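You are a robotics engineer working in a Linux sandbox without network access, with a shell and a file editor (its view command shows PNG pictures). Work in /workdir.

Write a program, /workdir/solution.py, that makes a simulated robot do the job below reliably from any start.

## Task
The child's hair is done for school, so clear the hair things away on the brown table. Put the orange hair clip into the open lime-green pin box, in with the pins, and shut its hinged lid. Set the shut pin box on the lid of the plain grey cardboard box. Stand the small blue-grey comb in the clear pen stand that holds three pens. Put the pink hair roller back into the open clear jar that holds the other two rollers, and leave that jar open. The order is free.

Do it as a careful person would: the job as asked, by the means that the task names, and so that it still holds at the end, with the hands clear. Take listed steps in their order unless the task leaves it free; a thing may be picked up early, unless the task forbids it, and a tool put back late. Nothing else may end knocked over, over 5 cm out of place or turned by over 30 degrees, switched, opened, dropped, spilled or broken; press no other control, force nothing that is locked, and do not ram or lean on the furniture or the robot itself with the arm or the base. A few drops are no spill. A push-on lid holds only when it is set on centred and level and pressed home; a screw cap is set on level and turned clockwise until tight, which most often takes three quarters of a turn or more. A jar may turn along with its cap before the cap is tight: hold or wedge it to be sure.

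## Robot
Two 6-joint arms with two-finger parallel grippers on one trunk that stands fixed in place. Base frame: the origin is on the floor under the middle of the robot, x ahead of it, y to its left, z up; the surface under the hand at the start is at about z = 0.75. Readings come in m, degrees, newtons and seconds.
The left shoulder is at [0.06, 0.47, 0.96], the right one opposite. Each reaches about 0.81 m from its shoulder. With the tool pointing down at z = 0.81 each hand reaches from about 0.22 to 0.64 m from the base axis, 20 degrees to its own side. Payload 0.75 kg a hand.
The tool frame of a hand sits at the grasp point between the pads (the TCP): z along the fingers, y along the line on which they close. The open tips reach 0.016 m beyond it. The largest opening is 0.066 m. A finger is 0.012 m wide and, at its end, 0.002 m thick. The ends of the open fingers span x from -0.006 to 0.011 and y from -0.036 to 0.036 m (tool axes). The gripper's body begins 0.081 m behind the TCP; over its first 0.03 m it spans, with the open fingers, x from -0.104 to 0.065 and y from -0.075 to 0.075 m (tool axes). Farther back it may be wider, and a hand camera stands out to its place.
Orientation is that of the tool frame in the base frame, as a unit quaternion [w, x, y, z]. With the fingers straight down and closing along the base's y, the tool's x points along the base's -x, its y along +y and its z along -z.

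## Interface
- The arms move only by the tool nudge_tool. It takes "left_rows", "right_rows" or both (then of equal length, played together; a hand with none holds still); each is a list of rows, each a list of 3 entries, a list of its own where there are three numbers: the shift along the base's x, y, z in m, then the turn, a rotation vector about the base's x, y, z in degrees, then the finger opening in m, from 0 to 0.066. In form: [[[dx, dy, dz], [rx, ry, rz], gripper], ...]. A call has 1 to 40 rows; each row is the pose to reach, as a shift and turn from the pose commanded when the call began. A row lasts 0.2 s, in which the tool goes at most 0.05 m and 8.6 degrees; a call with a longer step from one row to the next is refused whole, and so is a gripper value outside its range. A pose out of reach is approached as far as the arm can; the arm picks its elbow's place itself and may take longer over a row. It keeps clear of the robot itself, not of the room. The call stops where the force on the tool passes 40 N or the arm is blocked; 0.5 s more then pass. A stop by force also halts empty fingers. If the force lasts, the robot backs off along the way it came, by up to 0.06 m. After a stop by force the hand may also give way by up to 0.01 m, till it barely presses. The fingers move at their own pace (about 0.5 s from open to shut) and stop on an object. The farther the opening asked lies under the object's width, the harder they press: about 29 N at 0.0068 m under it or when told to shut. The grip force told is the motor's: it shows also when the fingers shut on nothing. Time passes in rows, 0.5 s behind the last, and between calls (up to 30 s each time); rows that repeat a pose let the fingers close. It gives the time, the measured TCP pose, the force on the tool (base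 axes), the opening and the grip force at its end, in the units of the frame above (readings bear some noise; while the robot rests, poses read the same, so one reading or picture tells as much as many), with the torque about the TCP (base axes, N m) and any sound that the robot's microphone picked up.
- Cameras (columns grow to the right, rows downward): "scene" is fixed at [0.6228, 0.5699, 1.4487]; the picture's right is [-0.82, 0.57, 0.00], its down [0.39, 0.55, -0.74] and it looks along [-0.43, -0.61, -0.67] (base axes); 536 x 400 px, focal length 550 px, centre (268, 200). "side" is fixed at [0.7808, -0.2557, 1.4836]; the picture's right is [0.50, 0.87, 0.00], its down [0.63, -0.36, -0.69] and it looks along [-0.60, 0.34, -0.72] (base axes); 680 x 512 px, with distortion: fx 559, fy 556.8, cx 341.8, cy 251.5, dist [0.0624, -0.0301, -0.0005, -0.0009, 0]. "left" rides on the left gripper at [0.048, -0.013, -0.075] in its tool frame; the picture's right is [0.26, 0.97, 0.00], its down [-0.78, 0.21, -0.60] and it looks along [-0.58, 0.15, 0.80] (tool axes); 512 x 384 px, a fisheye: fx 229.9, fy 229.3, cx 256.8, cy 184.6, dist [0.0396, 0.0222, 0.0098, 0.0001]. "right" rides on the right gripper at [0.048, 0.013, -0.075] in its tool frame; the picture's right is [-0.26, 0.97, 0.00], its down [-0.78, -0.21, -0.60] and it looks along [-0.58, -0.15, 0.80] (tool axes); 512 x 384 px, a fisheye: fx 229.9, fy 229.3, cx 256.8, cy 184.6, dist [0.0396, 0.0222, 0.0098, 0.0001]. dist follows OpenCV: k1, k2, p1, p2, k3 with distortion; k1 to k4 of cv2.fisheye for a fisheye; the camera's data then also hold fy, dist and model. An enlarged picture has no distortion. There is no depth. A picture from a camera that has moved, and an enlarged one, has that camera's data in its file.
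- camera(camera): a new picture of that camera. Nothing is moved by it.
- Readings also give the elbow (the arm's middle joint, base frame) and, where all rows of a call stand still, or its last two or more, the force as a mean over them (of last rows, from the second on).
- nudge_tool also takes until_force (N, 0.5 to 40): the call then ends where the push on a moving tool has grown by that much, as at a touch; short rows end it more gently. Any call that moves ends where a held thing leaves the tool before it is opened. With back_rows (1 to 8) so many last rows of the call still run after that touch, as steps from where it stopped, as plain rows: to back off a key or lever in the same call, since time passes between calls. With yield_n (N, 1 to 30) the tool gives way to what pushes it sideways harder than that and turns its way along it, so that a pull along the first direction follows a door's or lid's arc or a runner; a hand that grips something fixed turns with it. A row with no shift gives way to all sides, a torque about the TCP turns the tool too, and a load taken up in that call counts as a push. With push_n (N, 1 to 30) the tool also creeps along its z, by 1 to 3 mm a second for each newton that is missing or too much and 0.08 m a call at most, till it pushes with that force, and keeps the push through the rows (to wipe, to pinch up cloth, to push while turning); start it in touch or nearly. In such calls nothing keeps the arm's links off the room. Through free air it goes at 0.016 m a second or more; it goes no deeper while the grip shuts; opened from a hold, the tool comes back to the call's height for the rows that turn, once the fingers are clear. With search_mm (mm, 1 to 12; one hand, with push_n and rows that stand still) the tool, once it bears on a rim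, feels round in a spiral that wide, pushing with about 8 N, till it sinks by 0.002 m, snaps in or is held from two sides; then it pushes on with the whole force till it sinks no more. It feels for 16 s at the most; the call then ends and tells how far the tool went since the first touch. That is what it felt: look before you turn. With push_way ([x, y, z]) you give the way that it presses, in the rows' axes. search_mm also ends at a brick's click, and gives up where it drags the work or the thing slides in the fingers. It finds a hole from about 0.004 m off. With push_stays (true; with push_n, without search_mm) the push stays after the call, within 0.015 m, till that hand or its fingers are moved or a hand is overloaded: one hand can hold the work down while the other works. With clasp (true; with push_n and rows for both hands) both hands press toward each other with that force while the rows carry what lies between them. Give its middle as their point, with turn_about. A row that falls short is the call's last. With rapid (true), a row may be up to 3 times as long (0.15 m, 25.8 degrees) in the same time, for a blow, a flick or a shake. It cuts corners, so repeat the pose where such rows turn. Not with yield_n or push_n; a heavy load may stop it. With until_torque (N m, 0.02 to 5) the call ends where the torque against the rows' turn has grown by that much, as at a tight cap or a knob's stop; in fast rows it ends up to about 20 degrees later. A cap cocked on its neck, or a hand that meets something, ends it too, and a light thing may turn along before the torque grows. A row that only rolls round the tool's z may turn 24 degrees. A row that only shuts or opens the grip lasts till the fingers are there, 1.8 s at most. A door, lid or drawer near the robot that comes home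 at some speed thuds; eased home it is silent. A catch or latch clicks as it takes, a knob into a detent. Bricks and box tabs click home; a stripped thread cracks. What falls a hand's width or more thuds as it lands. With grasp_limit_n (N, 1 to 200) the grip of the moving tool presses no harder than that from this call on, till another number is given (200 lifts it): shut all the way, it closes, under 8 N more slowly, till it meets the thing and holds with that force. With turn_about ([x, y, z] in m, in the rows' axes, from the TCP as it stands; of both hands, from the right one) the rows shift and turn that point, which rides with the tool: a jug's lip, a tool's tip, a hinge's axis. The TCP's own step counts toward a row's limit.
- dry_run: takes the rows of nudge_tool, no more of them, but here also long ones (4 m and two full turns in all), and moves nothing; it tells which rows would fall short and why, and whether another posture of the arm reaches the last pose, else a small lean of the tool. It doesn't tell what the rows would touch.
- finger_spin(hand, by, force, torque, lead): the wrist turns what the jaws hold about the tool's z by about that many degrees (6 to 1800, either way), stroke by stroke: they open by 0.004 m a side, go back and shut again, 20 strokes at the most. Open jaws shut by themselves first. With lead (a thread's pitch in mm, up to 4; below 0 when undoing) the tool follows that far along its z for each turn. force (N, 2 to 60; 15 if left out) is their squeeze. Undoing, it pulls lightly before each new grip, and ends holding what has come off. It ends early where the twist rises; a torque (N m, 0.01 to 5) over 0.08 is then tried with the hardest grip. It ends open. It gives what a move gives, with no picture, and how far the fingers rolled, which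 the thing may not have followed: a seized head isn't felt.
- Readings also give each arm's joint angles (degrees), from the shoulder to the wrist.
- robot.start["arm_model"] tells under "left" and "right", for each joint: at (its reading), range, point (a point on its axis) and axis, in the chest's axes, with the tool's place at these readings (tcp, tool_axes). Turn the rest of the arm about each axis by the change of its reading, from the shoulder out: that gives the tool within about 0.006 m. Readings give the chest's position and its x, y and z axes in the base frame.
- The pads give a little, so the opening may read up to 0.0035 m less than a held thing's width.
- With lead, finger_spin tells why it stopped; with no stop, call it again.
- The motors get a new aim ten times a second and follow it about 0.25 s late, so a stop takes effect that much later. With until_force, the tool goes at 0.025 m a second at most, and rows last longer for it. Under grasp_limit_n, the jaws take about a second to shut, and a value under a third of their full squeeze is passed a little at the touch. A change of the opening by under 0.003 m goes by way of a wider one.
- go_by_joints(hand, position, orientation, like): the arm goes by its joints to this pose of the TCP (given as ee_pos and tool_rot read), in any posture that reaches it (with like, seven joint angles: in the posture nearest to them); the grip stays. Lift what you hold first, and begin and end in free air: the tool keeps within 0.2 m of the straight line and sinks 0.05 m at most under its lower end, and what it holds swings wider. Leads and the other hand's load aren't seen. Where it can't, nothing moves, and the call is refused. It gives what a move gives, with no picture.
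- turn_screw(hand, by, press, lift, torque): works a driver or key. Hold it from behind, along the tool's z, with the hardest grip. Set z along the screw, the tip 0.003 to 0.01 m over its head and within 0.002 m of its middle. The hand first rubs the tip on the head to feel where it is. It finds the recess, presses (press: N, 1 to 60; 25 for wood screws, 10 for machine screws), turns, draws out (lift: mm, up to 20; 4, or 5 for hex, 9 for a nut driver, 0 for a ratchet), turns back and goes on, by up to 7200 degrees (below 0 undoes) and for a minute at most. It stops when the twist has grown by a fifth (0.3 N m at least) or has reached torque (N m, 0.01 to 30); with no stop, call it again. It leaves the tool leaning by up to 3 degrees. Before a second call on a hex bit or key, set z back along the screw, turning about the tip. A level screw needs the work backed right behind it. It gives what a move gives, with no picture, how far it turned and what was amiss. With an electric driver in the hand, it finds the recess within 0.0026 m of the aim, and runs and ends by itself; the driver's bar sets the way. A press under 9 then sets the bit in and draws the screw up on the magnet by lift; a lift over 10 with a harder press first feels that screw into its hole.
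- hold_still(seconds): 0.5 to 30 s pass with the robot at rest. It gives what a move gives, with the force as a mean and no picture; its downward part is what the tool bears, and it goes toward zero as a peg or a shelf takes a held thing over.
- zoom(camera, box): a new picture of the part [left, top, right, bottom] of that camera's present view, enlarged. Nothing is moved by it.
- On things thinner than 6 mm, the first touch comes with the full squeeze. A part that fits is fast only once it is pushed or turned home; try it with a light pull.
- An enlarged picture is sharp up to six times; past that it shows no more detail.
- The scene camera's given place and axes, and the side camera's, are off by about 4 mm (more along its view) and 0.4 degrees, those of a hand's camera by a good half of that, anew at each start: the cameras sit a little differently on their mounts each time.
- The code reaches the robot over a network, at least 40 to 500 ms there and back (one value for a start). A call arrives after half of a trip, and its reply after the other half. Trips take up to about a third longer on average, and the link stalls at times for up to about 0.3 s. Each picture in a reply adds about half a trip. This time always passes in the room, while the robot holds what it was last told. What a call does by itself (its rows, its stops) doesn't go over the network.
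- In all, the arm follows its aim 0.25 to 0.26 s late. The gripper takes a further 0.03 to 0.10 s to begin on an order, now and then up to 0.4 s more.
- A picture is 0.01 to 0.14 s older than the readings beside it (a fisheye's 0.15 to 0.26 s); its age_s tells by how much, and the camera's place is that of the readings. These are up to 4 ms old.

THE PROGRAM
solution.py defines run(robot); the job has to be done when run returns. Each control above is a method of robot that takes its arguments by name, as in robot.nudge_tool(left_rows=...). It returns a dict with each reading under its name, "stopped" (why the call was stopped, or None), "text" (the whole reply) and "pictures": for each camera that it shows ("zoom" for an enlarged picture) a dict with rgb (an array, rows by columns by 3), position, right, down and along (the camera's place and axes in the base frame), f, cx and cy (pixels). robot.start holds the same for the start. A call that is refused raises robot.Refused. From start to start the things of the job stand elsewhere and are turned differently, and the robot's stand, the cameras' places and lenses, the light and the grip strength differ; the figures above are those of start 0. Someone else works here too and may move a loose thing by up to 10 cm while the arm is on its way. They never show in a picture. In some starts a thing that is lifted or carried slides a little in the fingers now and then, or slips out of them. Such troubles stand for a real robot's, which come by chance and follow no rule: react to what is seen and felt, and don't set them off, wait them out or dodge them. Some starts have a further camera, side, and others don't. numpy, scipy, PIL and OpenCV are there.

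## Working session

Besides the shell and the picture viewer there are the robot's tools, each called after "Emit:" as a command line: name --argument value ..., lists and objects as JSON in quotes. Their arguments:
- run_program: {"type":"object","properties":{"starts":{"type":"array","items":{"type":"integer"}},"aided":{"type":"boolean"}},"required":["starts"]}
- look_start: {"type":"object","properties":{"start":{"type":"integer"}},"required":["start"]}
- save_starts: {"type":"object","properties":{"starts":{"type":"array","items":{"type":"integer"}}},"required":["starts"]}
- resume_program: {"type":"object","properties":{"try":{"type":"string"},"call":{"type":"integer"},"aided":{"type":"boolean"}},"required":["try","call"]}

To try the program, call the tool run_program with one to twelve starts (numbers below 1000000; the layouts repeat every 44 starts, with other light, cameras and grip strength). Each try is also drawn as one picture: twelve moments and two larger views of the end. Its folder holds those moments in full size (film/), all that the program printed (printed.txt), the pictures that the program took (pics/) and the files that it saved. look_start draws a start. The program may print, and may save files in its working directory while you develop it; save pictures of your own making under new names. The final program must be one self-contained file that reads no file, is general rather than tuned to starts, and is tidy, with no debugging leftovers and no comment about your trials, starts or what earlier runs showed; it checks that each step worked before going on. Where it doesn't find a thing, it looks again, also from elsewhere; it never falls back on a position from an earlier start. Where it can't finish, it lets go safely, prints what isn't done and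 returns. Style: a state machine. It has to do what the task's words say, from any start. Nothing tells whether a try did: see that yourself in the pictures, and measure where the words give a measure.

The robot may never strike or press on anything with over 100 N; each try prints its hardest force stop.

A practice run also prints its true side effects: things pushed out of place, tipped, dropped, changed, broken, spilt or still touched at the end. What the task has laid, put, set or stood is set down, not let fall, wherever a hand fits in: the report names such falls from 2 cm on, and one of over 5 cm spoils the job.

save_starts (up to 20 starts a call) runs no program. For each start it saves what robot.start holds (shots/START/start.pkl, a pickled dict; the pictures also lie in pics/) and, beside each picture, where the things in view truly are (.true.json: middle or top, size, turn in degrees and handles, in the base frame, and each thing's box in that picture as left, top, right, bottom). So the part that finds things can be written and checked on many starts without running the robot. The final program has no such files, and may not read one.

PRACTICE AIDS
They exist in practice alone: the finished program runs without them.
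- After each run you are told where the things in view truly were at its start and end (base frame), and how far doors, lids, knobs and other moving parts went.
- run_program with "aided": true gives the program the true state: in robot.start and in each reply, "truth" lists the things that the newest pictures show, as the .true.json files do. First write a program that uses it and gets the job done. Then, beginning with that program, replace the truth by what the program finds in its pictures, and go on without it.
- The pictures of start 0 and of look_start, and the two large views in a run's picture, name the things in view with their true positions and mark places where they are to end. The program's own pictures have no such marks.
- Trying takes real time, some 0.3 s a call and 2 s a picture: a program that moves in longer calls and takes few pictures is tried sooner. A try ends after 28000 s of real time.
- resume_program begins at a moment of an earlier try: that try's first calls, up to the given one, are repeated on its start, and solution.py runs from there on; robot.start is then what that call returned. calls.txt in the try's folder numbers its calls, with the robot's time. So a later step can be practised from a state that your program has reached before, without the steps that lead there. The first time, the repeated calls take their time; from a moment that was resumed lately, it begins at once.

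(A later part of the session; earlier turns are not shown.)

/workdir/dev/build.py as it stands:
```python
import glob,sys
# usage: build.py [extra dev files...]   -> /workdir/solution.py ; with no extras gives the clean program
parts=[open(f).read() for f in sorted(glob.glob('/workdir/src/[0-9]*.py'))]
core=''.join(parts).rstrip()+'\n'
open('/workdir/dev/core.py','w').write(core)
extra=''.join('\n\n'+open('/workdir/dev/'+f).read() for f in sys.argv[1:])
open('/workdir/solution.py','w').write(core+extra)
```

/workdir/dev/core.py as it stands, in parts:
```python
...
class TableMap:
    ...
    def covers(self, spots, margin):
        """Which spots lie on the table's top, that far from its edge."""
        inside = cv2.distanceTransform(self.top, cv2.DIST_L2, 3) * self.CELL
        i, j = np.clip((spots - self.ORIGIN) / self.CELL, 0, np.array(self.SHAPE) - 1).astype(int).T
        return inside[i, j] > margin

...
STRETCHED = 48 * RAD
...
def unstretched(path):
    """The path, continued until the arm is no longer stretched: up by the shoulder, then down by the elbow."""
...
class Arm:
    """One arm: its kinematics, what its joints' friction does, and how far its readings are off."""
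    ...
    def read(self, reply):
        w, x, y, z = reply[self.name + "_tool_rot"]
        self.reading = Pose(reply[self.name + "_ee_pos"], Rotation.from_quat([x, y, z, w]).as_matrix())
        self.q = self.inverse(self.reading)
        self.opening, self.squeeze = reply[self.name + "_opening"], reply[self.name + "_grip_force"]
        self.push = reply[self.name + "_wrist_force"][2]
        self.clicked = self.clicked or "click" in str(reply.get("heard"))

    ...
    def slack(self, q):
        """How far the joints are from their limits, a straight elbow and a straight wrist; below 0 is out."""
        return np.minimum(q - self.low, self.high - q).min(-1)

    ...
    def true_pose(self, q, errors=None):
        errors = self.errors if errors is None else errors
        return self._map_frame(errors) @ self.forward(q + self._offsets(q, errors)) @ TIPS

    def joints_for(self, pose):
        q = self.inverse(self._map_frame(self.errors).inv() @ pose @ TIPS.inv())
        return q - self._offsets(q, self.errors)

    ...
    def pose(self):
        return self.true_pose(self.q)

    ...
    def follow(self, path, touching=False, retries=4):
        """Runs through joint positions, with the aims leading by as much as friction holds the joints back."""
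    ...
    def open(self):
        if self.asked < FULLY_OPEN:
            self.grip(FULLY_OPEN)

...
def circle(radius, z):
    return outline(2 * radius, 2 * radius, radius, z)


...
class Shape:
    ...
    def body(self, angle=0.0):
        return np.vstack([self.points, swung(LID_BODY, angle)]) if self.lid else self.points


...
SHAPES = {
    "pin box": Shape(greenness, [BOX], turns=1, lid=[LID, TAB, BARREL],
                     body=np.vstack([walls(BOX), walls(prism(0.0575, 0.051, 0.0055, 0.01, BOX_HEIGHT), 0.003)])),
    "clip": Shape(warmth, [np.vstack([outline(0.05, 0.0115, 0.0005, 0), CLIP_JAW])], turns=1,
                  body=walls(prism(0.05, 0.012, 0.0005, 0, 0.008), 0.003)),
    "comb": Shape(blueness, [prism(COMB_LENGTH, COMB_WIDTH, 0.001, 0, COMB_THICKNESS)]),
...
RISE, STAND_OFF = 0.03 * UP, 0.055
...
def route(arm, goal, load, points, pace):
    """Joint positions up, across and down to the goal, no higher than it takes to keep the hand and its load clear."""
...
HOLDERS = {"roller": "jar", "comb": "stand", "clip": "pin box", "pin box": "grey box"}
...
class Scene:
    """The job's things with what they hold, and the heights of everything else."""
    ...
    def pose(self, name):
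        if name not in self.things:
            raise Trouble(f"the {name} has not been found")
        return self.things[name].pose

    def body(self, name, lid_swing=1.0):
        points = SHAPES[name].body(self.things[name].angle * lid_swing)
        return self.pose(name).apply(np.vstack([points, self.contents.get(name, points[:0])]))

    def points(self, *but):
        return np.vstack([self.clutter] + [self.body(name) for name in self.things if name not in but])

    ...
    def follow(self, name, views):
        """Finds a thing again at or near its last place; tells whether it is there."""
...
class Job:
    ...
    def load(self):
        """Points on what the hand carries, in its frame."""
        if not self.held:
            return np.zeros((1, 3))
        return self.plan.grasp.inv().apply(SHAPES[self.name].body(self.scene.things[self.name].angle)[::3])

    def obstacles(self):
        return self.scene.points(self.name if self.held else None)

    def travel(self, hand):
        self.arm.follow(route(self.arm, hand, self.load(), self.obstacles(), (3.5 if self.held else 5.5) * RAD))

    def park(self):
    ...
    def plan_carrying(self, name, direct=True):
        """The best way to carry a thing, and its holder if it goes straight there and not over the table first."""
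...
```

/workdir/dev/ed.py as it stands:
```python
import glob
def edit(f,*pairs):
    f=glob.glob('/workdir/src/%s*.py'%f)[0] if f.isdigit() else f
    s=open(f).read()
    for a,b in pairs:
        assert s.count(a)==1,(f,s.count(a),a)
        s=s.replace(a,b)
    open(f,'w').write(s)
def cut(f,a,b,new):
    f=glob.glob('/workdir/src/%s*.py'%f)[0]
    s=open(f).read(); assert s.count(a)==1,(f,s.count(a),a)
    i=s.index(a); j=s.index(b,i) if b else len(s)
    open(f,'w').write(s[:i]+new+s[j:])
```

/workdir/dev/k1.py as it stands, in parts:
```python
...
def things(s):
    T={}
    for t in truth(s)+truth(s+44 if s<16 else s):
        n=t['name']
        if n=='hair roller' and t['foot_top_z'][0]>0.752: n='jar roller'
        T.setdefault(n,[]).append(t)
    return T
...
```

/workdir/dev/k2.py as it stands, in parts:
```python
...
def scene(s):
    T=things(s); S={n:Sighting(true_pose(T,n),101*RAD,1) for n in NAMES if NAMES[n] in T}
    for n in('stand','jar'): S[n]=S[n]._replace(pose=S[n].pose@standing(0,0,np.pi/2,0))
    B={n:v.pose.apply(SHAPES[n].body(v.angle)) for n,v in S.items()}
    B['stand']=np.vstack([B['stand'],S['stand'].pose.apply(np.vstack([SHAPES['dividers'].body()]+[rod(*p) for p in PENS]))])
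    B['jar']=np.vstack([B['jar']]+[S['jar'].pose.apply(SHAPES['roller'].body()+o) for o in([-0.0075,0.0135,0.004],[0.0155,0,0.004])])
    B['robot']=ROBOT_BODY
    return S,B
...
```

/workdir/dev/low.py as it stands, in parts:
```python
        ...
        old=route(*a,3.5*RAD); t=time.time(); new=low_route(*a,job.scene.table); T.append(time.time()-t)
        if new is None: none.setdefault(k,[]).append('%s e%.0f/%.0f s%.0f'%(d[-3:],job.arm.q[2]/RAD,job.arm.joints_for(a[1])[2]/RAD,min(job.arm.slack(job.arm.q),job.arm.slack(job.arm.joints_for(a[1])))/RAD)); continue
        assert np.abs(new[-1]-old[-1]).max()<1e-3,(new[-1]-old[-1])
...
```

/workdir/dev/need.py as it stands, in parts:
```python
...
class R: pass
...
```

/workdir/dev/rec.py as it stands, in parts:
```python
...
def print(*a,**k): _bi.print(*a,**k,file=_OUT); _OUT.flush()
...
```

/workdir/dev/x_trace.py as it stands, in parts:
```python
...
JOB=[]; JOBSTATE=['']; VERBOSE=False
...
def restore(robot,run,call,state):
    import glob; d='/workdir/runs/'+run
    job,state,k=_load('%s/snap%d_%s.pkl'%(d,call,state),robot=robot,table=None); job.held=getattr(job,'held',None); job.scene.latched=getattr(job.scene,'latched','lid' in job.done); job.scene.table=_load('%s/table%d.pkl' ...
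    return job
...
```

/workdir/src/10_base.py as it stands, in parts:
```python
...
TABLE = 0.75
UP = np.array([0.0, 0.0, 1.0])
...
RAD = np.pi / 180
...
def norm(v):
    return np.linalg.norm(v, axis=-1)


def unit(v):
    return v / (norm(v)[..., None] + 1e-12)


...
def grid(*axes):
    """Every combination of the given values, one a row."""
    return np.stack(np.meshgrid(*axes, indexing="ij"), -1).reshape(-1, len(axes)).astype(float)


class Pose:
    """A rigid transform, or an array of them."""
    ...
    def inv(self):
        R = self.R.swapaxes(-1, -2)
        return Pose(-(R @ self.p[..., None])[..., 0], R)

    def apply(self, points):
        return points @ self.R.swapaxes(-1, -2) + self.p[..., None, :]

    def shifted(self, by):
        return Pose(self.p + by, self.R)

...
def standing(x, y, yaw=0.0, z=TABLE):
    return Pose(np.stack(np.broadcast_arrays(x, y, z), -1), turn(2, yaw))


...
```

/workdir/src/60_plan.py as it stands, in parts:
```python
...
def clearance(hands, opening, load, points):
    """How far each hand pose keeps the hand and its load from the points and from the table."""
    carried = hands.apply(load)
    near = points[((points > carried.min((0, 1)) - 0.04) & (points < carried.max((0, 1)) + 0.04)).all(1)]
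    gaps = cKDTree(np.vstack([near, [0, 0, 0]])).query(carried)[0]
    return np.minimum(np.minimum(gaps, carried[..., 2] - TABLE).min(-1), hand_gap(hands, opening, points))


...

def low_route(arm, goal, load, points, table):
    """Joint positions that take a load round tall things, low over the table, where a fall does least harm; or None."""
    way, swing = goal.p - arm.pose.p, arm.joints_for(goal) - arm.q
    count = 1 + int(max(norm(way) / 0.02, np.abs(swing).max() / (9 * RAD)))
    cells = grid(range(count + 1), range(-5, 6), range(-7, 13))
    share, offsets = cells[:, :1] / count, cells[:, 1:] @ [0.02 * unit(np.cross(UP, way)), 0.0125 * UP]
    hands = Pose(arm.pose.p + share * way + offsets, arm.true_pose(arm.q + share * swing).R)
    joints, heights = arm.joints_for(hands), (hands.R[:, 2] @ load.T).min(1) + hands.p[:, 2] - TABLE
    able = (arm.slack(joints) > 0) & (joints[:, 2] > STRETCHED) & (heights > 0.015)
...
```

```bash
cd /workdir/dev; cat > /tmp/e.py <<'EOF'
s=open('../src/60_plan.py').read()
s=s[:s.index('def low_route')]+'''def cheapest_chain(pairs, weights, first, last):
    """The nodes along the cheapest way through a graph, from the first one to the last if that can be reached."""
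    graph = csr_matrix((weights, pairs.T), (max(pairs.max(initial=0), first, last) + 1,) * 2)
    chain, onward = [first], dijkstra(graph, directed=False, indices=last, return_predecessors=True)[1]
    while onward[chain[-1]] >= 0:
        chain.append(onward[chain[-1]])
    return chain


def low_route(arm, goal, load, points, table):
    """Joint positions that take a load round tall things, low over the table, where a fall does least harm; or None."""
    def gaps_at(q):
        return clearance(arm.true_pose(q), arm.opening, load, points)

    out, back = (unstretched(q[None]) for q in (arm.q, arm.joints_for(goal)))
    start, swing = arm.true_pose(out[-1]).p, back[-1] - out[-1]
    way = arm.true_pose(back[-1]).p - start
    count = 1 + int(max(norm(way) / 0.02, np.abs(swing).max() / (9 * RAD)))
    cells = grid(range(count + 1), range(-6, 7), range(-7, 13))
    share, offsets = cells[:, :1] / count, cells[:, 1:] @ [0.02 * unit(np.cross(UP, way)), 0.0125 * UP]
    hands = Pose(start + share * way + offsets, arm.true_pose(out[-1] + share * swing).R)
    joints, heights = arm.joints_for(hands), (hands.R[:, 2] @ load.T).min(1) + hands.p[:, 2] - TABLE
    able = (arm.slack(joints) > 0) & (joints[:, 2] > STRETCHED - 2 * RAD) & (heights > 0.015)
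    gaps = np.full(len(cells), 0.001)
    gaps[able] = np.maximum(gaps_at(joints[able]), 0.001)
    costs = heights + 0.03 * (1 + (0.019 / gaps) ** 6) + 0.2 * ~table.covers(hands.p[:, :2], 0.03)
    pairs = cKDTree(cells).query_pairs(1.8, output_type="ndarray")
    pairs = pairs[gaps[pairs].min(1) > 0.002]
    lengths = norm(np.subtract(*hands.p[pairs.T])) + 0.5 * np.abs(np.subtract(*joints[pairs.T])).max(1) ** 2
    first, last = np.flatnonzero(~cells[:, 1:].any(1))[[0, -1]]
    chain = cheapest_chain(pairs, lengths * costs[pairs].sum(1), first, last)
    if chain[-1] != last:
        WHY.append('no chain')
        return None
    rows = np.maximum(np.abs(np.diff(joints[chain], axis=0)).max(1) / (3.5 * RAD),
                      norm(np.diff(hands.p[chain], axis=0)) / 0.016)
    marks = np.r_[0, np.cumsum(rows)]
    path = np.transpose([np.interp(np.arange(-1.5, marks[-1] + 2.5, 0.5), marks, each) for each in joints[chain].T])
    path = np.vstack([out, gaussian_filter1d(path, 1.2, axis=0, mode="nearest")[4::2], back[::-1]])
    gaps = gaps_at(path)
    WHY.append(np.round(gaps*1e3).astype(int).tolist())
    return path[1:] if gaps.min() > min(0.013, gaps[0] - 0.001, gaps[-1] - 0.001) else None
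WHY=[]
'''
open('../src/60_plan.py','w').write(s)
s=open('low.py').read()
s=s.replace("if new is None: none.setdefault(k,[]).append('%s e%.0f/%.0f s%.0f'%(d[-3:],job.arm.q[2]/RAD,job.arm.joints_for(a[1])[2]/RAD,min(job.arm.slack(job.arm.q),job.arm.slack(job.arm.joints_for(a[1])))/RAD)); continue","if new is None: print('none',k[:2],d[-3:],n,'e%.0f/%.0f'%(job.arm.q[2]/RAD,job.arm.joints_for(a[1])[2]/RAD),WHY[-1]); continue")
open('low.py','w').write(s)
EOF
python3 /tmp/e.py; python3 build.py x_trace.py rec.py; python3 low.py 054 058 060
cat > lowv.py <<'EOF'
import pickle,numpy as np,cv2,sys
P=pickle.load(open('/tmp/paths.pkl','rb')); want=eval(sys.argv[1]); tiles=[]
for k,name,pts,paths in P:
    if not want(k) or len(tiles)>=12: continue
    im=np.full((330,320,3),255,np.uint8); px=lambda p:(int((0.3-p[1])*550),int((0.66-p[0])*550))
    for p in pts[np.argsort(pts[:,2])]:
        if p[0]>0.2: g=int(np.clip(220-(p[2]-0.75)*1700,0,255)); cv2.circle(im,px(p),1,(g,g,g),-1)
    im[255:]=245
    for (c,z),col in zip(paths,((255,0,0),(0,0,255))):
        cv2.polylines(im,[np.array([px(p) for p in c])],False,col,1)
        s=np.r_[0,np.cumsum(np.linalg.norm(np.diff(c[:,:2],axis=0),axis=1))]
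        cv2.polylines(im,[np.c_[10+s*700,329-(z-0.75)*500].astype(int)],False,col,1)
    cv2.putText(im,name+' '+k[0],(2,12),0,0.45,(0,120,0)); tiles.append(cv2.copyMakeBorder(im,0,1,0,1,0))
while len(tiles)%4: tiles.append(tiles[0]*0)
cv2.imwrite('/workdir/v/a.png',np.vstack([np.hstack(tiles[i:i+4]) for i in range(0,len(tiles),4)]))
EOF
python3 lowv.py "lambda k:k[1]=='grey box'"
```

```text
none ('pin box', 'grey box') 210 247 e34/52 no chain
none ('comb', 'stand') 171 162 e71/72 [17, 17, 17, 15, 12, 15, 18, 20, 20, 21, 22, 23, 23, 25, 28, 30, 30, 28, 28, 25, 25, 19, 23, 25, 25, 21, 18, 19, 20, 23, 26, 24, 22, 21, 21, 21, 21]
columns: max height, exposure, length, rows, min gap, reversals, min elbow
('comb', 'stand', False) 23 old [206. 312. 373.  32.  22.   2.  78.] new [108.  41. 221.  26.  21.   3.  79.] least gap [18. 17.] none None
('roller', None, False) 10 old [ 57.  35. 139.  11.  30.   1.  57.] new [ 43.   0. 114.  12.  29.   1.  59.] least gap [22. 21.] none None
('roller', 'jar', False) 22 old [122.  97. 192.  16.  26.   1.  61.] new [121.  64. 168.  16.  20.   2.  65.] least gap [23.  9.] none None
('pin box', 'grey box', False) 22 old [123. 221. 356.  21.  27.   2.  51.] new [114. 138. 301.  26.  19.   4.  52.] least gap [16. 16.] none None
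('pin box', None, True) 6 old [104. 162. 375.  24.  25.   2.  46.] new [ 59.   6. 288.  26.  20.   3.  47.] least gap [17. 14.] none None
('clip', 'pin box', False) 23 old [124. 185. 334.  28.  19.   3.  51.] new [ 73.  31. 216.  26.  17.   4.  52.] least gap [13.  9.] none None
('pin box', None, False) 10 old [ 47.   3. 138.  14.  28.   0.  61.] new [ 43.   0. 130.  18.  26.   1.  61.] least gap [23. 20.] none None
('clip', None, False) 6 old [ 80. 124. 263.  20.  22.   2.  55.] new [ 50.   7. 189.  22.  22.   2.  57.] least gap [14. 19.] none None
[204. 801.]
```

View /workdir/v/a.png

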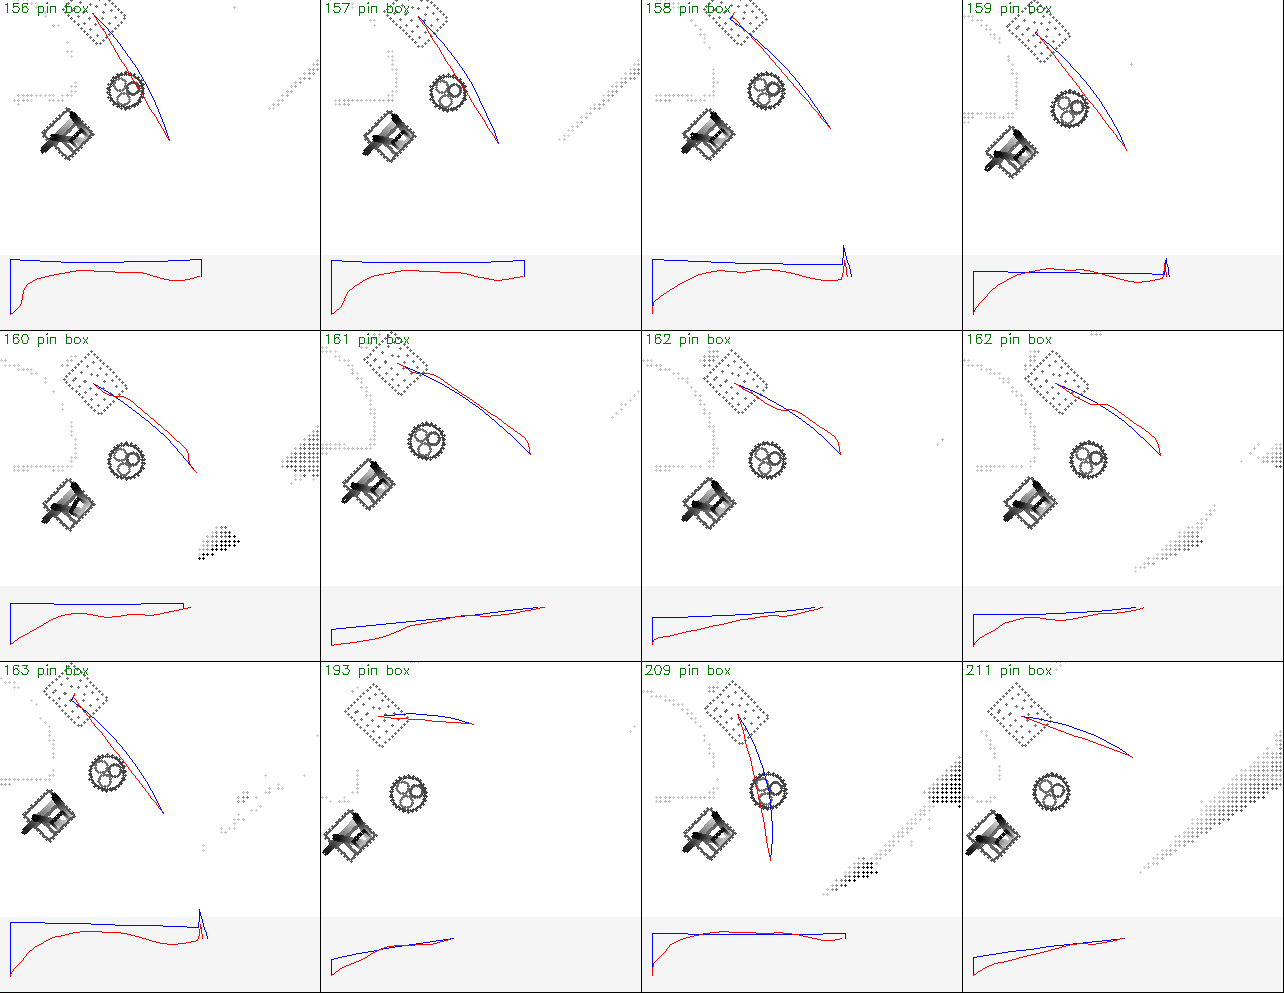

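```bash
cd /workdir; python3 - <<'EOF'
import glob,re,numpy as np,collections
C=collections.Counter()
for f in glob.glob('runs/0[456]*/out.txt'):
    st=''
    for l in open(f):
        if l.startswith('=='): st=' '.join(l.split()[1:-2])
        m=re.match(r'\s+>> #(\d+)-(\d+) (.*?) \[(.*?)\]',l)
        if m and int(m[2])-int(m[1])<3:
            v=np.array(m[4].split(),float)
            if np.linalg.norm(v[:2])>15 and abs(v[2])<2: C[m[3],st]+=1
for k,v in C.most_common(): print(k,v)
EOF
cd dev; cat > /tmp/e.py <<'EOF'
from ed import *
edit('60',
("""        WHY.append('no chain')
""",""),
("""    WHY.append(np.round(gaps*1e3).astype(int).tolist())
""",""),
("""WHY=[]
""",""))
edit('80',
('''        self.arm.follow(route(self.arm, hand, self.load(), self.obstacles(), (3.5 if self.held else 5.5) * RAD))
''','''        terms = self.arm, hand, self.load(), self.obstacles()
        path = low_route(*terms, self.scene.table) if self.held else None
        self.arm.follow(route(*terms, (3.5 if self.held else 5.5) * RAD) if path is None else path)
'''))
EOF
PYTHONPATH=. python3 /tmp/e.py; sed -i 's/,WHY\[-1\])/)/' low.py; cat > x_track.py <<'EOF'

# development only: cuts loaded travel into pieces and notes how far the hand is from its plan
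_lr=low_route; LOW=[]
def low_route(*a):
    p=_lr(*a); LOW[:]=[p]
    if p is None: print('  SLID no low route')
    return p
_fo=Arm.follow
def _follow2(self,path,touching=False,retries=4):
    if not (LOW and path is LOW[0]): return _fo(self,path,touching,retries)
    job=JOB[0]; nm={'roller':'hair roller','comb':'fine comb','clip':'orange hair clip','pin box':'pin box'}[job.name]
    def where():
        T=[np.array(t['centre']) for t in job.robot.truth if t['name']==nm]
        return min(T,key=lambda c:norm(c-self.pose.p)) if T else np.full(3,np.nan)
    G=job.scene.pose('jar').p; T=[np.array(t['centre']) for t in job.robot.start['truth'] if t['name']=='roller jar']
    off=np.r_[(T[0]-G)[:2],0] if T else np.zeros(3)
    own=self.pose.inv().apply((where()-off)[None]); out=[]
    for part in np.array_split(path,max(1,len(path)//6)):
        _fo(self,part); P=self.true_pose(part[-1])
        out.append('%s|%s g%.0f'%(np.round((self.pose.p-P.p)*1e3).astype(int),np.round((where()-off-P.apply(own)[0])*1e3),clearance(P[None],self.opening,job.load(),job.obstacles())[0]*1e3))
    print('  track',job.name,re.sub(r'[ .]+',' ',' ; '.join(out)))
import re
Arm.follow=_follow2
EOF
python3 build.py x_trace.py x_track.py rec.py; awk 'length>120' ../src/*.py
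```

```text
('orange hair clip', 'pick clip') 13
('fine comb', 'pick comb') 13
('fine comb', 'drag comb') 2
```

Emit:
run_program --starts '[172,173,174,175]' --aided true

```text
start 172: the program ran to its end; ended at 421 s after 211 calls; force stops 0; side effects: none; picture: runs/061_start172/film.png
truly, at the start (base frame, m): orange hair clip middle [0.233, -0.163, 0.751], turned 56.0 degrees; pin box middle [0.409, -0.003, 0.76], turned -138.0 degrees; pin box lid middle [0.436, -0.033, 0.799], turned to 101.1 degrees (shut 0.0, open 115.0); gift box lid middle [0.54, 0.04, 0.811], turned -90.0 degrees; fine comb middle [0.251, 0.2, 0.751], turned -90.0 degrees; pen stand middle [0.42, 0.23, 0.788], turned -90.0 degrees; hair roller middle [0.211, -0.023, 0.78], turned -59.0 degrees; roller jar middle [0.4, 0.1, 0.794], turned -90.0 degrees; pen middle [0.413, 0.203, 0.811], turned -91.0 degrees; pen middle [0.413, 0.236, 0.812], turned -87.0 degrees; hair roller middle [0.392, 0.114, 0.784], turned -145.0 degrees; pen middle [0.43, 0.242, 0.808], turned -89.0 degrees; hair roller middle [0.415, 0.1, 0.784], turned -145.0 degrees; hair pin middle [0.418, -0.013, 0.755], turned -133.0 degrees; hair pin middle [0.409, -0.003, 0.755], turned -138.0 degrees; orange hair clip jaw middle [0.234, -0.161, 0.758], turned to -0.0 degrees (shut 0.0, open 26.0)
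truly, at the end (base frame, m): orange hair clip middle [0.54, 0.048, 0.82], turned -176.0 degrees; pin box middle [0.54, 0.045, 0.823], turned -149.0 degrees; pin box lid middle [0.54, 0.046, 0.837], turned to -0.0 degrees (shut 0.0, open 115.0); gift box lid middle [0.54, 0.04, 0.811], turned -90.0 degrees; fine comb middle [0.406, 0.226, 0.801], turned -85.0 degrees; pen stand middle [0.42, 0.23, 0.788], turned -90.0 degrees; hair roller middle [0.393, 0.088, 0.784], turned -14.0 degrees; roller jar middle [0.4, 0.1, 0.794], turned -90.0 degrees; pen middle [0.414, 0.236, 0.813], turned -84.0 degrees; pen middle [0.43, 0.242, 0.808], turned -89.0 degrees; folded notice middle [0.523, 0.444, 0.765], its own corners [[0.44, 0.408, 0.75], [0.46, 0.392, 0.807], [0.561, 0.516, 0.807], [0.541, 0.533, 0.75]], 53% lying open; pen middle [0.413, 0.203, 0.811], turned -91.0 degrees; hair piece middle [0.51, -0.325, 0.753], its own corners [[0.491, -0.185, 0.753], [0.471, -0.425, 0.753], [0.543, -0.465, 0.753], [0.529, -0.185, 0.753]], 100% lying open; hairbrush middle [0.598, -0.358, 0.77], turned -90.0 degrees; charging plug middle [0.524, 0.245, 0.753], turned 141.0 degrees; phone middle [0.596, 0.353, 0.754], turned 141.0 degrees
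truly, parts that move: pin box lid turns from 0 (shut) to 115 (open) degrees: 101.1 at the start, 0 to 101.1 on the way, -0 at the end; orange hair clip jaw turns from 0 (shut) to 26 (open) degrees: -0 at the start, -0 to -0 on the way, -0 at the end; section clip jaw turns from 0 (shut) to 26 (open) degrees: -0 at the start, -0 to -0 on the way, -0 at the end

start 173: the program ran to its end; ended at 456 s after 239 calls; force stops 0; side effects: none; picture: runs/061_start173/film.png
truly, at the start (base frame, m): orange hair clip middle [0.556, -0.218, 0.751], turned -1.0 degrees; pin box middle [0.453, -0.087, 0.76], turned -116.0 degrees; pin box lid middle [0.489, -0.104, 0.799], turned to 101.1 degrees (shut 0.0, open 115.0); gift box lid middle [0.566, 0.127, 0.811], turned -45.0 degrees; fine comb middle [0.248, 0.036, 0.751], turned -45.0 degrees; pen stand middle [0.346, 0.177, 0.788], turned -45.0 degrees; hair roller middle [0.354, -0.048, 0.78], turned -49.0 degrees; roller jar middle [0.424, 0.071, 0.794], turned -45.0 degrees; pen middle [0.36, 0.153, 0.811], turned -46.0 degrees; pen middle [0.337, 0.176, 0.812], turned -42.0 degrees; pen middle [0.345, 0.192, 0.808], turned -44.0 degrees; hair roller middle [0.409, 0.075, 0.784], turned -100.0 degrees; hair roller middle [0.435, 0.081, 0.784], turned -100.0 degrees; charging plug middle [0.409, 0.261, 0.753], turned -174.0 degrees; hair pin middle [0.44, -0.08, 0.755], turned -121.0 degrees; hair pin middle [0.452, -0.086, 0.755], turned -116.0 degrees
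truly, at the end (base frame, m): orange hair clip middle [0.555, 0.137, 0.82], turned 66.0 degrees; pin box middle [0.565, 0.128, 0.823], turned -45.0 degrees; pin box lid middle [0.565, 0.127, 0.837], turned to -0.0 degrees (shut 0.0, open 115.0); gift box lid middle [0.566, 0.127, 0.811], turned -45.0 degrees; fine comb middle [0.339, 0.163, 0.801], turned -44.0 degrees; pen stand middle [0.346, 0.177, 0.788], turned -45.0 degrees; hair roller middle [0.43, 0.057, 0.784], turned -34.0 degrees; roller jar middle [0.425, 0.071, 0.794], turned -45.0 degrees; folded notice middle [0.269, 0.401, 0.765], its own corners [[0.234, 0.317, 0.75], [0.26, 0.32, 0.807], [0.244, 0.479, 0.807], [0.218, 0.476, 0.75]], 53% lying open; phone middle [0.384, 0.388, 0.754], turned -174.0 degrees; pen middle [0.345, 0.192, 0.808], turned -44.0 degrees; charging plug middle [0.409, 0.261, 0.753], turned -174.0 degrees; pen middle [0.338, 0.177, 0.813], turned -41.0 degrees; pen middle [0.36, 0.153, 0.811], turned -46.0 degrees; trinket box lid middle [0.692, 0.5, 0.904], turned to -0.0 degrees (shut 0.0, open 105.0); radio tuning knob middle [0.627, 0.407, 0.777], turned to 0.0 degrees (shut 0.0, open 270.0)
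truly, parts that move: pin box lid turns from 0 (shut) to 115 (open) degrees: 101.1 at the start, 0 to 101.1 on the way, -0 at the end; radio tuning knob turns from 0 (shut) to 270 (open) degrees: 0 at the start, 0 to 0 on the way, 0 at the end; trinket box lid turns from 0 (shut) to 105 (open) degrees: -0 at the start, -0 to -0 on the way, -0 at the end; orange hair clip jaw turns from 0 (shut) to 26 (open) degrees: -0 at the start, -0 to -0 on the way, -0 at the end; card wallet flap turns from 0 (shut) to 170 (open) degrees: -0 at the start, -0 to -0 on the way, -0 at the end

start 174: the program ran to its end; ended at 407 s after 203 calls; force stops 0; side effects: none; picture: runs/061_start174/film.png
truly, at the start (base frame, m): orange hair clip middle [0.258, -0.165, 0.751], turned 51.0 degrees; pin box middle [0.425, -0.042, 0.76], turned 172.0 degrees; pin box lid middle [0.42, -0.081, 0.799], turned to 101.1 degrees (shut 0.0, open 115.0); gift box lid middle [0.54, 0.04, 0.811], turned -90.0 degrees; fine comb middle [0.251, 0.2, 0.751], turned -90.0 degrees; pen stand middle [0.42, 0.23, 0.788], turned -90.0 degrees; hair roller middle [0.227, -0.06, 0.78], turned -101.0 degrees; roller jar middle [0.4, 0.1, 0.794], turned -90.0 degrees; pen middle [0.413, 0.203, 0.811], turned -91.0 degrees; pen middle [0.413, 0.236, 0.812], turned -87.0 degrees; pen middle [0.43, 0.242, 0.808], turned -89.0 degrees; orange hair clip jaw middle [0.26, -0.163, 0.758], turned to -0.0 degrees (shut 0.0, open 26.0); hair roller middle [0.392, 0.113, 0.784], turned -145.0 degrees; hair roller middle [0.416, 0.1, 0.784], turned -145.0 degrees; hair pin middle [0.423, -0.055, 0.755], turned 177.0 degrees; hair pin middle [0.425, -0.041, 0.755], turned 172.0 degrees
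truly, at the end (base frame, m): orange hair clip middle [0.544, 0.039, 0.82], turned 134.0 degrees; pin box middle [0.544, 0.036, 0.823], turned -180.0 degrees; pin box lid middle [0.544, 0.037, 0.837], turned to -0.0 degrees (shut 0.0, open 115.0); gift box lid middle [0.54, 0.04, 0.811], turned -90.0 degrees; fine comb middle [0.405, 0.223, 0.801], turned -89.0 degrees; pen stand middle [0.42, 0.23, 0.788], turned -90.0 degrees; hair roller middle [0.396, 0.088, 0.784], turned -71.0 degrees; roller jar middle [0.4, 0.1, 0.794], turned -90.0 degrees; pen middle [0.414, 0.236, 0.813], turned -86.0 degrees; pen middle [0.43, 0.242, 0.808], turned -89.0 degrees; folded notice middle [0.524, 0.443, 0.765], its own corners [[0.44, 0.408, 0.75], [0.46, 0.392, 0.807], [0.561, 0.516, 0.807], [0.541, 0.533, 0.75]], 53% lying open; pen middle [0.414, 0.203, 0.812], turned -94.0 degrees; hair piece middle [0.51, -0.325, 0.753], its own corners [[0.491, -0.185, 0.753], [0.471, -0.425, 0.753], [0.543, -0.465, 0.753], [0.529, -0.185, 0.753]], 100% lying open; hairbrush middle [0.598, -0.358, 0.77], turned -90.0 degrees; charging plug middle [0.524, 0.245, 0.753], turned 141.0 degrees; phone middle [0.596, 0.352, 0.754], turned 141.0 degrees
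truly, parts that move: pin box lid turns from 0 (shut) to 115 (open) degrees: 101.1 at the start, 0 to 101.1 on the way, -0 at the end; orange hair clip jaw turns from 0 (shut) to 26 (open) degrees: -0 at the start, -0 to -0 on the way, -0 at the end; section clip jaw turns from 0 (shut) to 26 (open) degrees: -0 at the start, -0 to -0 on the way, -0 at the end

start 175: the program ran to its end; ended at 476 s after 249 calls; force stops 0; side effects: none; picture: runs/061_start175/film.png
truly, at the start (base frame, m): orange hair clip middle [0.539, -0.093, 0.751], turned -124.0 degrees; pin box middle [0.652, -0.12, 0.76], turned 33.0 degrees; pin box lid middle [0.63, -0.087, 0.799], turned to 101.1 degrees (shut 0.0, open 115.0); gift box lid middle [0.601, 0.092, 0.811], turned -45.0 degrees; fine comb middle [0.284, 0.001, 0.751], turned -45.0 degrees; pen stand middle [0.382, 0.141, 0.788], turned -45.0 degrees; hair roller middle [0.481, -0.064, 0.78], turned -140.0 degrees; roller jar middle [0.46, 0.035, 0.794], turned -45.0 degrees; pen middle [0.373, 0.141, 0.812], turned -42.0 degrees; pen middle [0.396, 0.118, 0.811], turned -46.0 degrees; pen middle [0.381, 0.157, 0.808], turned -44.0 degrees; hair roller middle [0.445, 0.04, 0.784], turned -100.0 degrees; hair roller middle [0.471, 0.046, 0.784], turned -100.0 degrees; charging plug middle [0.445, 0.225, 0.753], turned -174.0 degrees; folded notice middle [0.304, 0.366, 0.765], its own corners [[0.27, 0.282, 0.75], [0.295, 0.284, 0.807], [0.279, 0.443, 0.807], [0.253, 0.441, 0.75]], 53% lying open; orange hair clip jaw middle [0.537, -0.096, 0.758], turned to -0.0 degrees (shut 0.0, open 26.0)
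truly, at the end (base frame, m): orange hair clip middle [0.603, 0.09, 0.82], turned -151.0 degrees; pin box middle [0.605, 0.092, 0.823], turned -1.0 degrees; pin box lid middle [0.605, 0.092, 0.837], turned to -0.0 degrees (shut 0.0, open 115.0); gift box lid middle [0.601, 0.092, 0.811], turned -45.0 degrees; fine comb middle [0.374, 0.127, 0.801], turned -44.0 degrees; pen stand middle [0.382, 0.141, 0.788], turned -45.0 degrees; hair roller middle [0.466, 0.022, 0.784], turned -169.0 degrees; roller jar middle [0.46, 0.036, 0.794], turned -44.0 degrees; folded notice middle [0.304, 0.366, 0.765], its own corners [[0.27, 0.282, 0.75], [0.295, 0.284, 0.807], [0.279, 0.443, 0.807], [0.253, 0.441, 0.75]], 53% lying open; phone middle [0.419, 0.352, 0.754], turned -174.0 degrees; pen middle [0.381, 0.157, 0.808], turned -44.0 degrees; charging plug middle [0.445, 0.225, 0.753], turned -174.0 degrees; pen middle [0.373, 0.141, 0.813], turned -41.0 degrees; pen middle [0.396, 0.117, 0.811], turned -45.0 degrees; right wardrobe door middle [-0.001, 0.811, 1.019], turned to 0.0 degrees (shut 0.0, open 88.0)
truly, parts that move: pin box lid turns from 0 (shut) to 115 (open) degrees: 101.1 at the start, -0 to 101.1 on the way, -0 at the end; orange hair clip jaw turns from 0 (shut) to 26 (open) degrees: -0 at the start, -0 to -0 on the way, -0 at the end; right wardrobe door turns from 0 (shut) to 88 (open) degrees: 0 at the start, 0 to 0 on the way, 0 at the end; card wallet flap turns from 0 (shut) to 170 (open) degrees: -0 at the start, -0 to -0 on the way, -0 at the end
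```

```bash
cd /workdir/dev; python3 rep.py 61 | cut -c1-150; grep -h "track" ../runs/061_*/out.txt | cut -c1-260
```

```text
##### 061_start172
  roller>jar l5.6
      track roller [1 1 0]|[0 1 0 ] g32 ; [ 2 -2 1]|[ 1 -1 1 ] g17 ; [1 0 3]|[1 0 2 ] g32
  track roller [1 1 0]|[0 1 0 ] g32 ; [ 2 -2 1]|[ 1 -1 1 ] g17 ; [1 0 3]|[1 0 2 ] g32
  track comb [-1 0 0]|[ 0 -1 0 ] g27 ; [-1 2 -4]|[-0 0 -2 ] g25 ; [-1 -2 3]|[-0 -4 5 ] g25 ; [-1 -2 0]|[-1 -3 1 ] g26 ; [-1 -1 -1]|[ 0 -2 1 ] g30 ; [ 0 0 -6]|[-0 -0 -5 ] g21
  track clip [1 1 0]|[1 1 1 ] g27 ; [0 0 0]|[-1 1 -0 ] g32 ; [0 2 0]|[-1 2 0 ] g24 ; [-1 -3 -2]|[-3 -4 -2 ] g24 ; [-1 0 -1]|[-3 -1 -1 ] g31 ; [0 1 1]|[-1 0 0 ] g19
  track clip [-1 0 0]|[-3 1 1 ] g22
  track pin box [-2 1 -1]|[-4 3 -1 ] g25 ; [0 0 1]|[-2 3 1 ] g33 ; [ 1 -1 -1]|[-1 2 -1 ] g67 ; [0 0 2]|[-2 2 2 ] g39
  track pin box [ 1 1 -1]|[-1 2 -1 ] g37 ; [0 0 0]|[-1 2 -2 ] g27 ; [-1 -2 -3]|[-3 -1 -4 ] g39
  track pin box [1 2 6]|[0 3 6 ] g34 ; [ 0 -1 -1]|[-1 1 -1 ] g67 ; [1 1 1]|[-0 2 1 ] g39
  track roller [1 0 3]|[2 0 3 ] g20 ; [-1 0 0]|[-1 -0 -1 ] g32
  track comb [ 1 -1 -2]|[ 2 -0 -2 ] g31 ; [ 1 -2 3]|[ 0 -1 3 ] g30 ; [ 0 -1 -2]|[-0 0 -2 ] g23 ; [0 0 0]|[0 1 0 ] g21
  track clip [-4 -4 -1]|[-5 -5 -1 ] g25 ; [-1 -2 -5]|[-2 -4 -5 ] g33 ; [1 2 1]|[-1 0 2 ] g19
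  track pin box [ 3 -3 2]|[ 2 -3 1 ] g31 ; [-2 2 3]|[-2 2 2 ] g28 ; [-1 0 -1]|[-2 0 -1 ] g44
  track roller [ 1 -2 1]|[ 0 -3 2 ] g32 ; [-2 2 0]|[-2 1 0 ] g17 ; [1 1 0]|[1 0 0 ] g32
  track comb [-2 2 -7]|[-2 1 -6 ] g24 ; [-1 -2 7]|[-1 -3 7 ] g25 ; [ 1 -3 -1]|[-0 -3 -1 ] g24 ; [-2 -3 0]|[-3 -3 -1 ] g26 ; [ 0 1 -2]|[-1 0 -2 ] g31 ; [-1 -1 -8]|[-2 -0 -8 ] g22
  track clip [ 1 -3 -4]|[ 2 -3 -3 ] g26 ; [-2 0 0]|[-2 1 1 ] g27 ; [ 0 0 -1]|[0 0 0 ] g18 ; [0 0 1]|[-1 1 1 ] g22
  track pin box [ 1 -1 0]|[ 1 -3 -0 ] g27 ; [0 1 0]|[ 1 -0 -0 ] g39
  track roller [2 0 2]|[2 1 2 ] g22 ; [2 0 1]|[2 0 2 ] g30 ; [-1 2 -1]|[-2 3 -1 ] g32
  track comb [-1 1 -1]|[-1 2 -2 ] g30 ; [ 1 -2 0]|[ 1 0 -1 ] g27 ; [ 1 -1 1]|[2 0 1 ] g24 ; [-1 0 -1]|[ 0 2 -1 ] g21
  track clip [ 0 -2 -3]|[-2 -4 -3 ] g24 ; [0 0 1]|[-1 -2 1 ] g20
  track pin box [2 1 2]|[2 2 2 ] g24 ; [ 0 -1 2]|[0 0 2 ] g25 ; [1 1 0]|[ 1 1 -0 ] g25 ; [-1 0 1]|[0 1 1 ] g26 ; [0 0 1]|[1 1 1 ] g22
  track pin box [3 0 3]|[4 0 4 ] g25 ; [ 1 -1 1]|[ 2 -1 2 ] g27 ; [-1 1 -1]|[ 0 0 -1 ] g17
  track pin box [ 0 1 -1]|[ 0 2 -1 ] g29 ; [0 0 1]|[1 1 2 ] g17
Traceback (most recent call last):
  File "/workdir/dev/rep.py", line 21, in <module>
    if s.startswith('pin box (') or (s.count('|')>2): show=s.count('|')<6 or min(nums(' '.join(re.findall(r'q(\S+)',s))))<0.2
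                                                                             ~~~^^^^^^^^^^^^^^^^^^^^^^^^^^^^^^^^^^^^^^^^^
ValueError: min() iterable argument is empty
```

```bash
cd /workdir/dev; sed -i "s/if s.startswith('pin box (') or (s.count('|')>2):/if s.startswith('track'): continue\n        if s.startswith('pin box (') or (s.count('|')>2):/" rep.py; python3 rep.py 61 | cut -c1-150; cat > stopv.py <<'EOF'
from need import *
np.set_printoptions(precision=0,suppress=True,linewidth=200)
K=[0]
_fs=Scene.free_spots
def free_spots(self,name):
    poses,cost=_fs(self,name)
    pts=self.points(name,HOLDERS[name]); tall=pts[pts[:,2]>TABLE+0.05]
    line=np.linspace(poses.p,self.pose(HOLDERS[name]).p,12)[...,:2]
    d=cKDTree(tall[:,:2]).query(line)[0]
    return poses,cost+K[0]*np.clip(1-d/0.07,0,1).mean(0)
Scene.free_spots=free_spots
def expo(job,stop):
    sc=job.scene; keep=dict(sc.things),sc.latched
    b=stop.place; sc.things['pin box']=sc.things['pin box']._replace(pose=standing(*b.p[:2],b.yaw),angle=0.0); sc.latched=True; sc.things.pop('clip',None)
    p,h=job.plan_carrying('pin box'); arm=p.arm; q0=arm.q
    arm.q=arm.joints_for((sc.pose('pin box')@p.grasp).shifted(RISE)); arm.opening=0.059
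    load=p.grasp.inv().apply(SHAPES['pin box'].body(0)[::3]); pts=sc.points('pin box'); goal=(p.place@p.grasp).shifted(p.rise+0.012*UP)
    path=low_route(arm,goal,load,pts,sc.table)
    if path is None: path=route(arm,goal,load,pts,3.5*RAD)
    P=arm.true_pose(np.vstack([arm.q,path])); z=P.apply(load)[...,2].min(-1)-TABLE; d=norm(np.diff(P.p,axis=0))
    arm.q=q0; sc.things,sc.latched=keep
    return p.cost,(np.clip(z[1:]-0.045,0,None)*d).sum()*1e4,h
A=[]
for d in sorted(sum([glob.glob('/workdir/runs/%s_*'%p) for p in sys.argv[1:]],[])):
    n=None
    for l in open(d+'/out.txt'):
        if l.startswith('== choose'): n=int(l.split()[-1])
        if re.match(r'\s+plan (clip|pin box) pin box -> None',l):
            row=[]; txt=''
            for K[0] in (0,4,10):
                job=restore(R(),d.split('/')[-1],n,'choose'); stop,_=job.plan_carrying('pin box',direct=False)
                c,e,h=expo(job,stop); row.append((stop.cost,c,e)); txt+=' | %s %.1f %.1f e%.0f'%((stop.place.p-job.scene.pose('grey box').p)[:2]*1e3,stop.cost,c,e)
            A.append(row); print(d[-3:],l.split()[1][0],txt,flush=True)
print(np.round(np.mean(A,0),1).tolist())
EOF
time python3 stopv.py 054 060
```

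```text
##### 061_start172
  roller>jar l5.6 | comb>stand l3.4 | clip>pin r4.4
      hold #130 SLID 11.3 q 0.36 0.53 0.54 [ 3.4 0.9 -3.4] -3.7°
  pin box>lid r0.4 | pin box>grey r6.4
      real 323 s, cpu 51 s, calls 212 looks 70 78F 172F 178F 180F
##### 061_start173
  roller>jar l5.2 | comb>stand l3.0 | clip>pin r2.8
      hold #129 SLID 11.5 q 0.42 0.64 0.66 [ 1. -0.1 1.4] 0.3°
  pin box>lid r0.8
      follow pin box #162 [-4.1 2.7] -0.2° q0.50 lid 0.5
  pin box> r8.5
      !! stopped 181 stopped in row 7 (right hand): the held thing left the tool; the commanded e65
      Trouble: the right arm stopped: stopped in row 7 (right hand): the held thing left the tool; the commanded pose is now the measured one
      follow pin box #202 [-25.2 7.8] 68.4° q0.48 lid 0.0
      pin box (425,-77) -47° q0.48 | grey box (566,126) 45° q0.49 | jar (426,71) 0° q0.46 | stand (348,176) 45° q0.40
  pin box>grey l5.4
      real 354 s, cpu 58 s, calls 240 looks 80 82
##### 061_start174
  roller>jar l5.3 | comb>stand l3.3 | clip>pin r2.9 | pin box>lid r0.4 | pin box>grey l4.5
      real 303 s, cpu 48 s, calls 204 looks 70 78F 80
##### 061_start175
  roller>jar l8.5 | comb>stand l2.8 | clip>pin r5.2 | pin box>lid r1.3 | pin box> r11.2 | pin box>grey l5.7
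      SLID no low route
      real 374 s, cpu 57 s, calls 250 looks 82 185 220
156 c  | [-235. -148.] 8.6 4.9 e175 | [-155. -208.] 9.3 5.5 e109 | [-135. -208.] 9.7 6.1 e111
157 p  | [-231. -146.] 8.9 4.8 e175 | [-151. -206.] 9.8 5.6 e108 | [-151. -206.] 10.5 5.6 e108
158 p  | [-215. -169.] 9.9 5.9 e224 | [-135. -229.] 10.7 5.3 e133 | [-135. -229.] 10.9 5.3 e133
159 p  | [-223. -162.] 8.6 4.7 e170 | [-123. -242.] 9.3 5.1 e142 | [-123. -242.] 9.3 5.1 e142
160 p  | [-165. -186.] 8.8 4.7 e95 | [-125. -206.] 9.0 4.9 e89 | [-125. -206.] 9.2 4.9 e89
162 c  | [-146. -208.] 9.1 4.6 e83 | [-146. -228.] 9.5 4.7 e94 | [-126. -228.] 9.8 5.0 e81
163 p  | [-219. -162.] 8.6 4.7 e168 | [-119. -242.] 9.0 5.1 e129 | [-119. -242.] 9.1 5.1 e129
164 c  | [-235. -128.] 8.5 5.6 e191 | [-155. -208.] 12.2 5.9 e141 | [-155. -208.] 12.8 5.9 e141
165 c  | [-267.  -88.] 8.0 4.8 e173 | [-127. -208.] 7.5 4.9 e90 | [-127. -208.] 7.7 4.9 e90
166 c  | [-285.  -65.] 7.6 4.7 e169 | [-125. -225.] 7.3 5.4 e90 | [-125. -225.] 7.4 5.4 e90
168 p  | [-164. -186.] 9.1 4.7 e104 | [-124. -206.] 9.4 4.9 e89 | [-124. -206.] 9.7 4.9 e89
169 p  | [-200. -183.] 8.6 4.7 e138 | [-140. -223.] 8.9 4.8 e97 | [-140. -223.] 9.2 4.8 e97
170 p  | [-182. -203.] 8.3 4.7 e86 | [-122. -243.] 8.6 4.6 e107 | [-122. -243.] 8.6 4.6 e107
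171 p  | [-197. -176.] 9.3 4.7 e167 | [-157. -196.] 10.1 5.9 e131 | [-157. -196.] 10.9 5.9 e131
[[8.7, 4.9, 151.4], [9.3, 5.2, 110.6], [9.6, 5.2, 109.8]]
real	1m57.838s
user	1m56.565s
sys	0m0.239s
```

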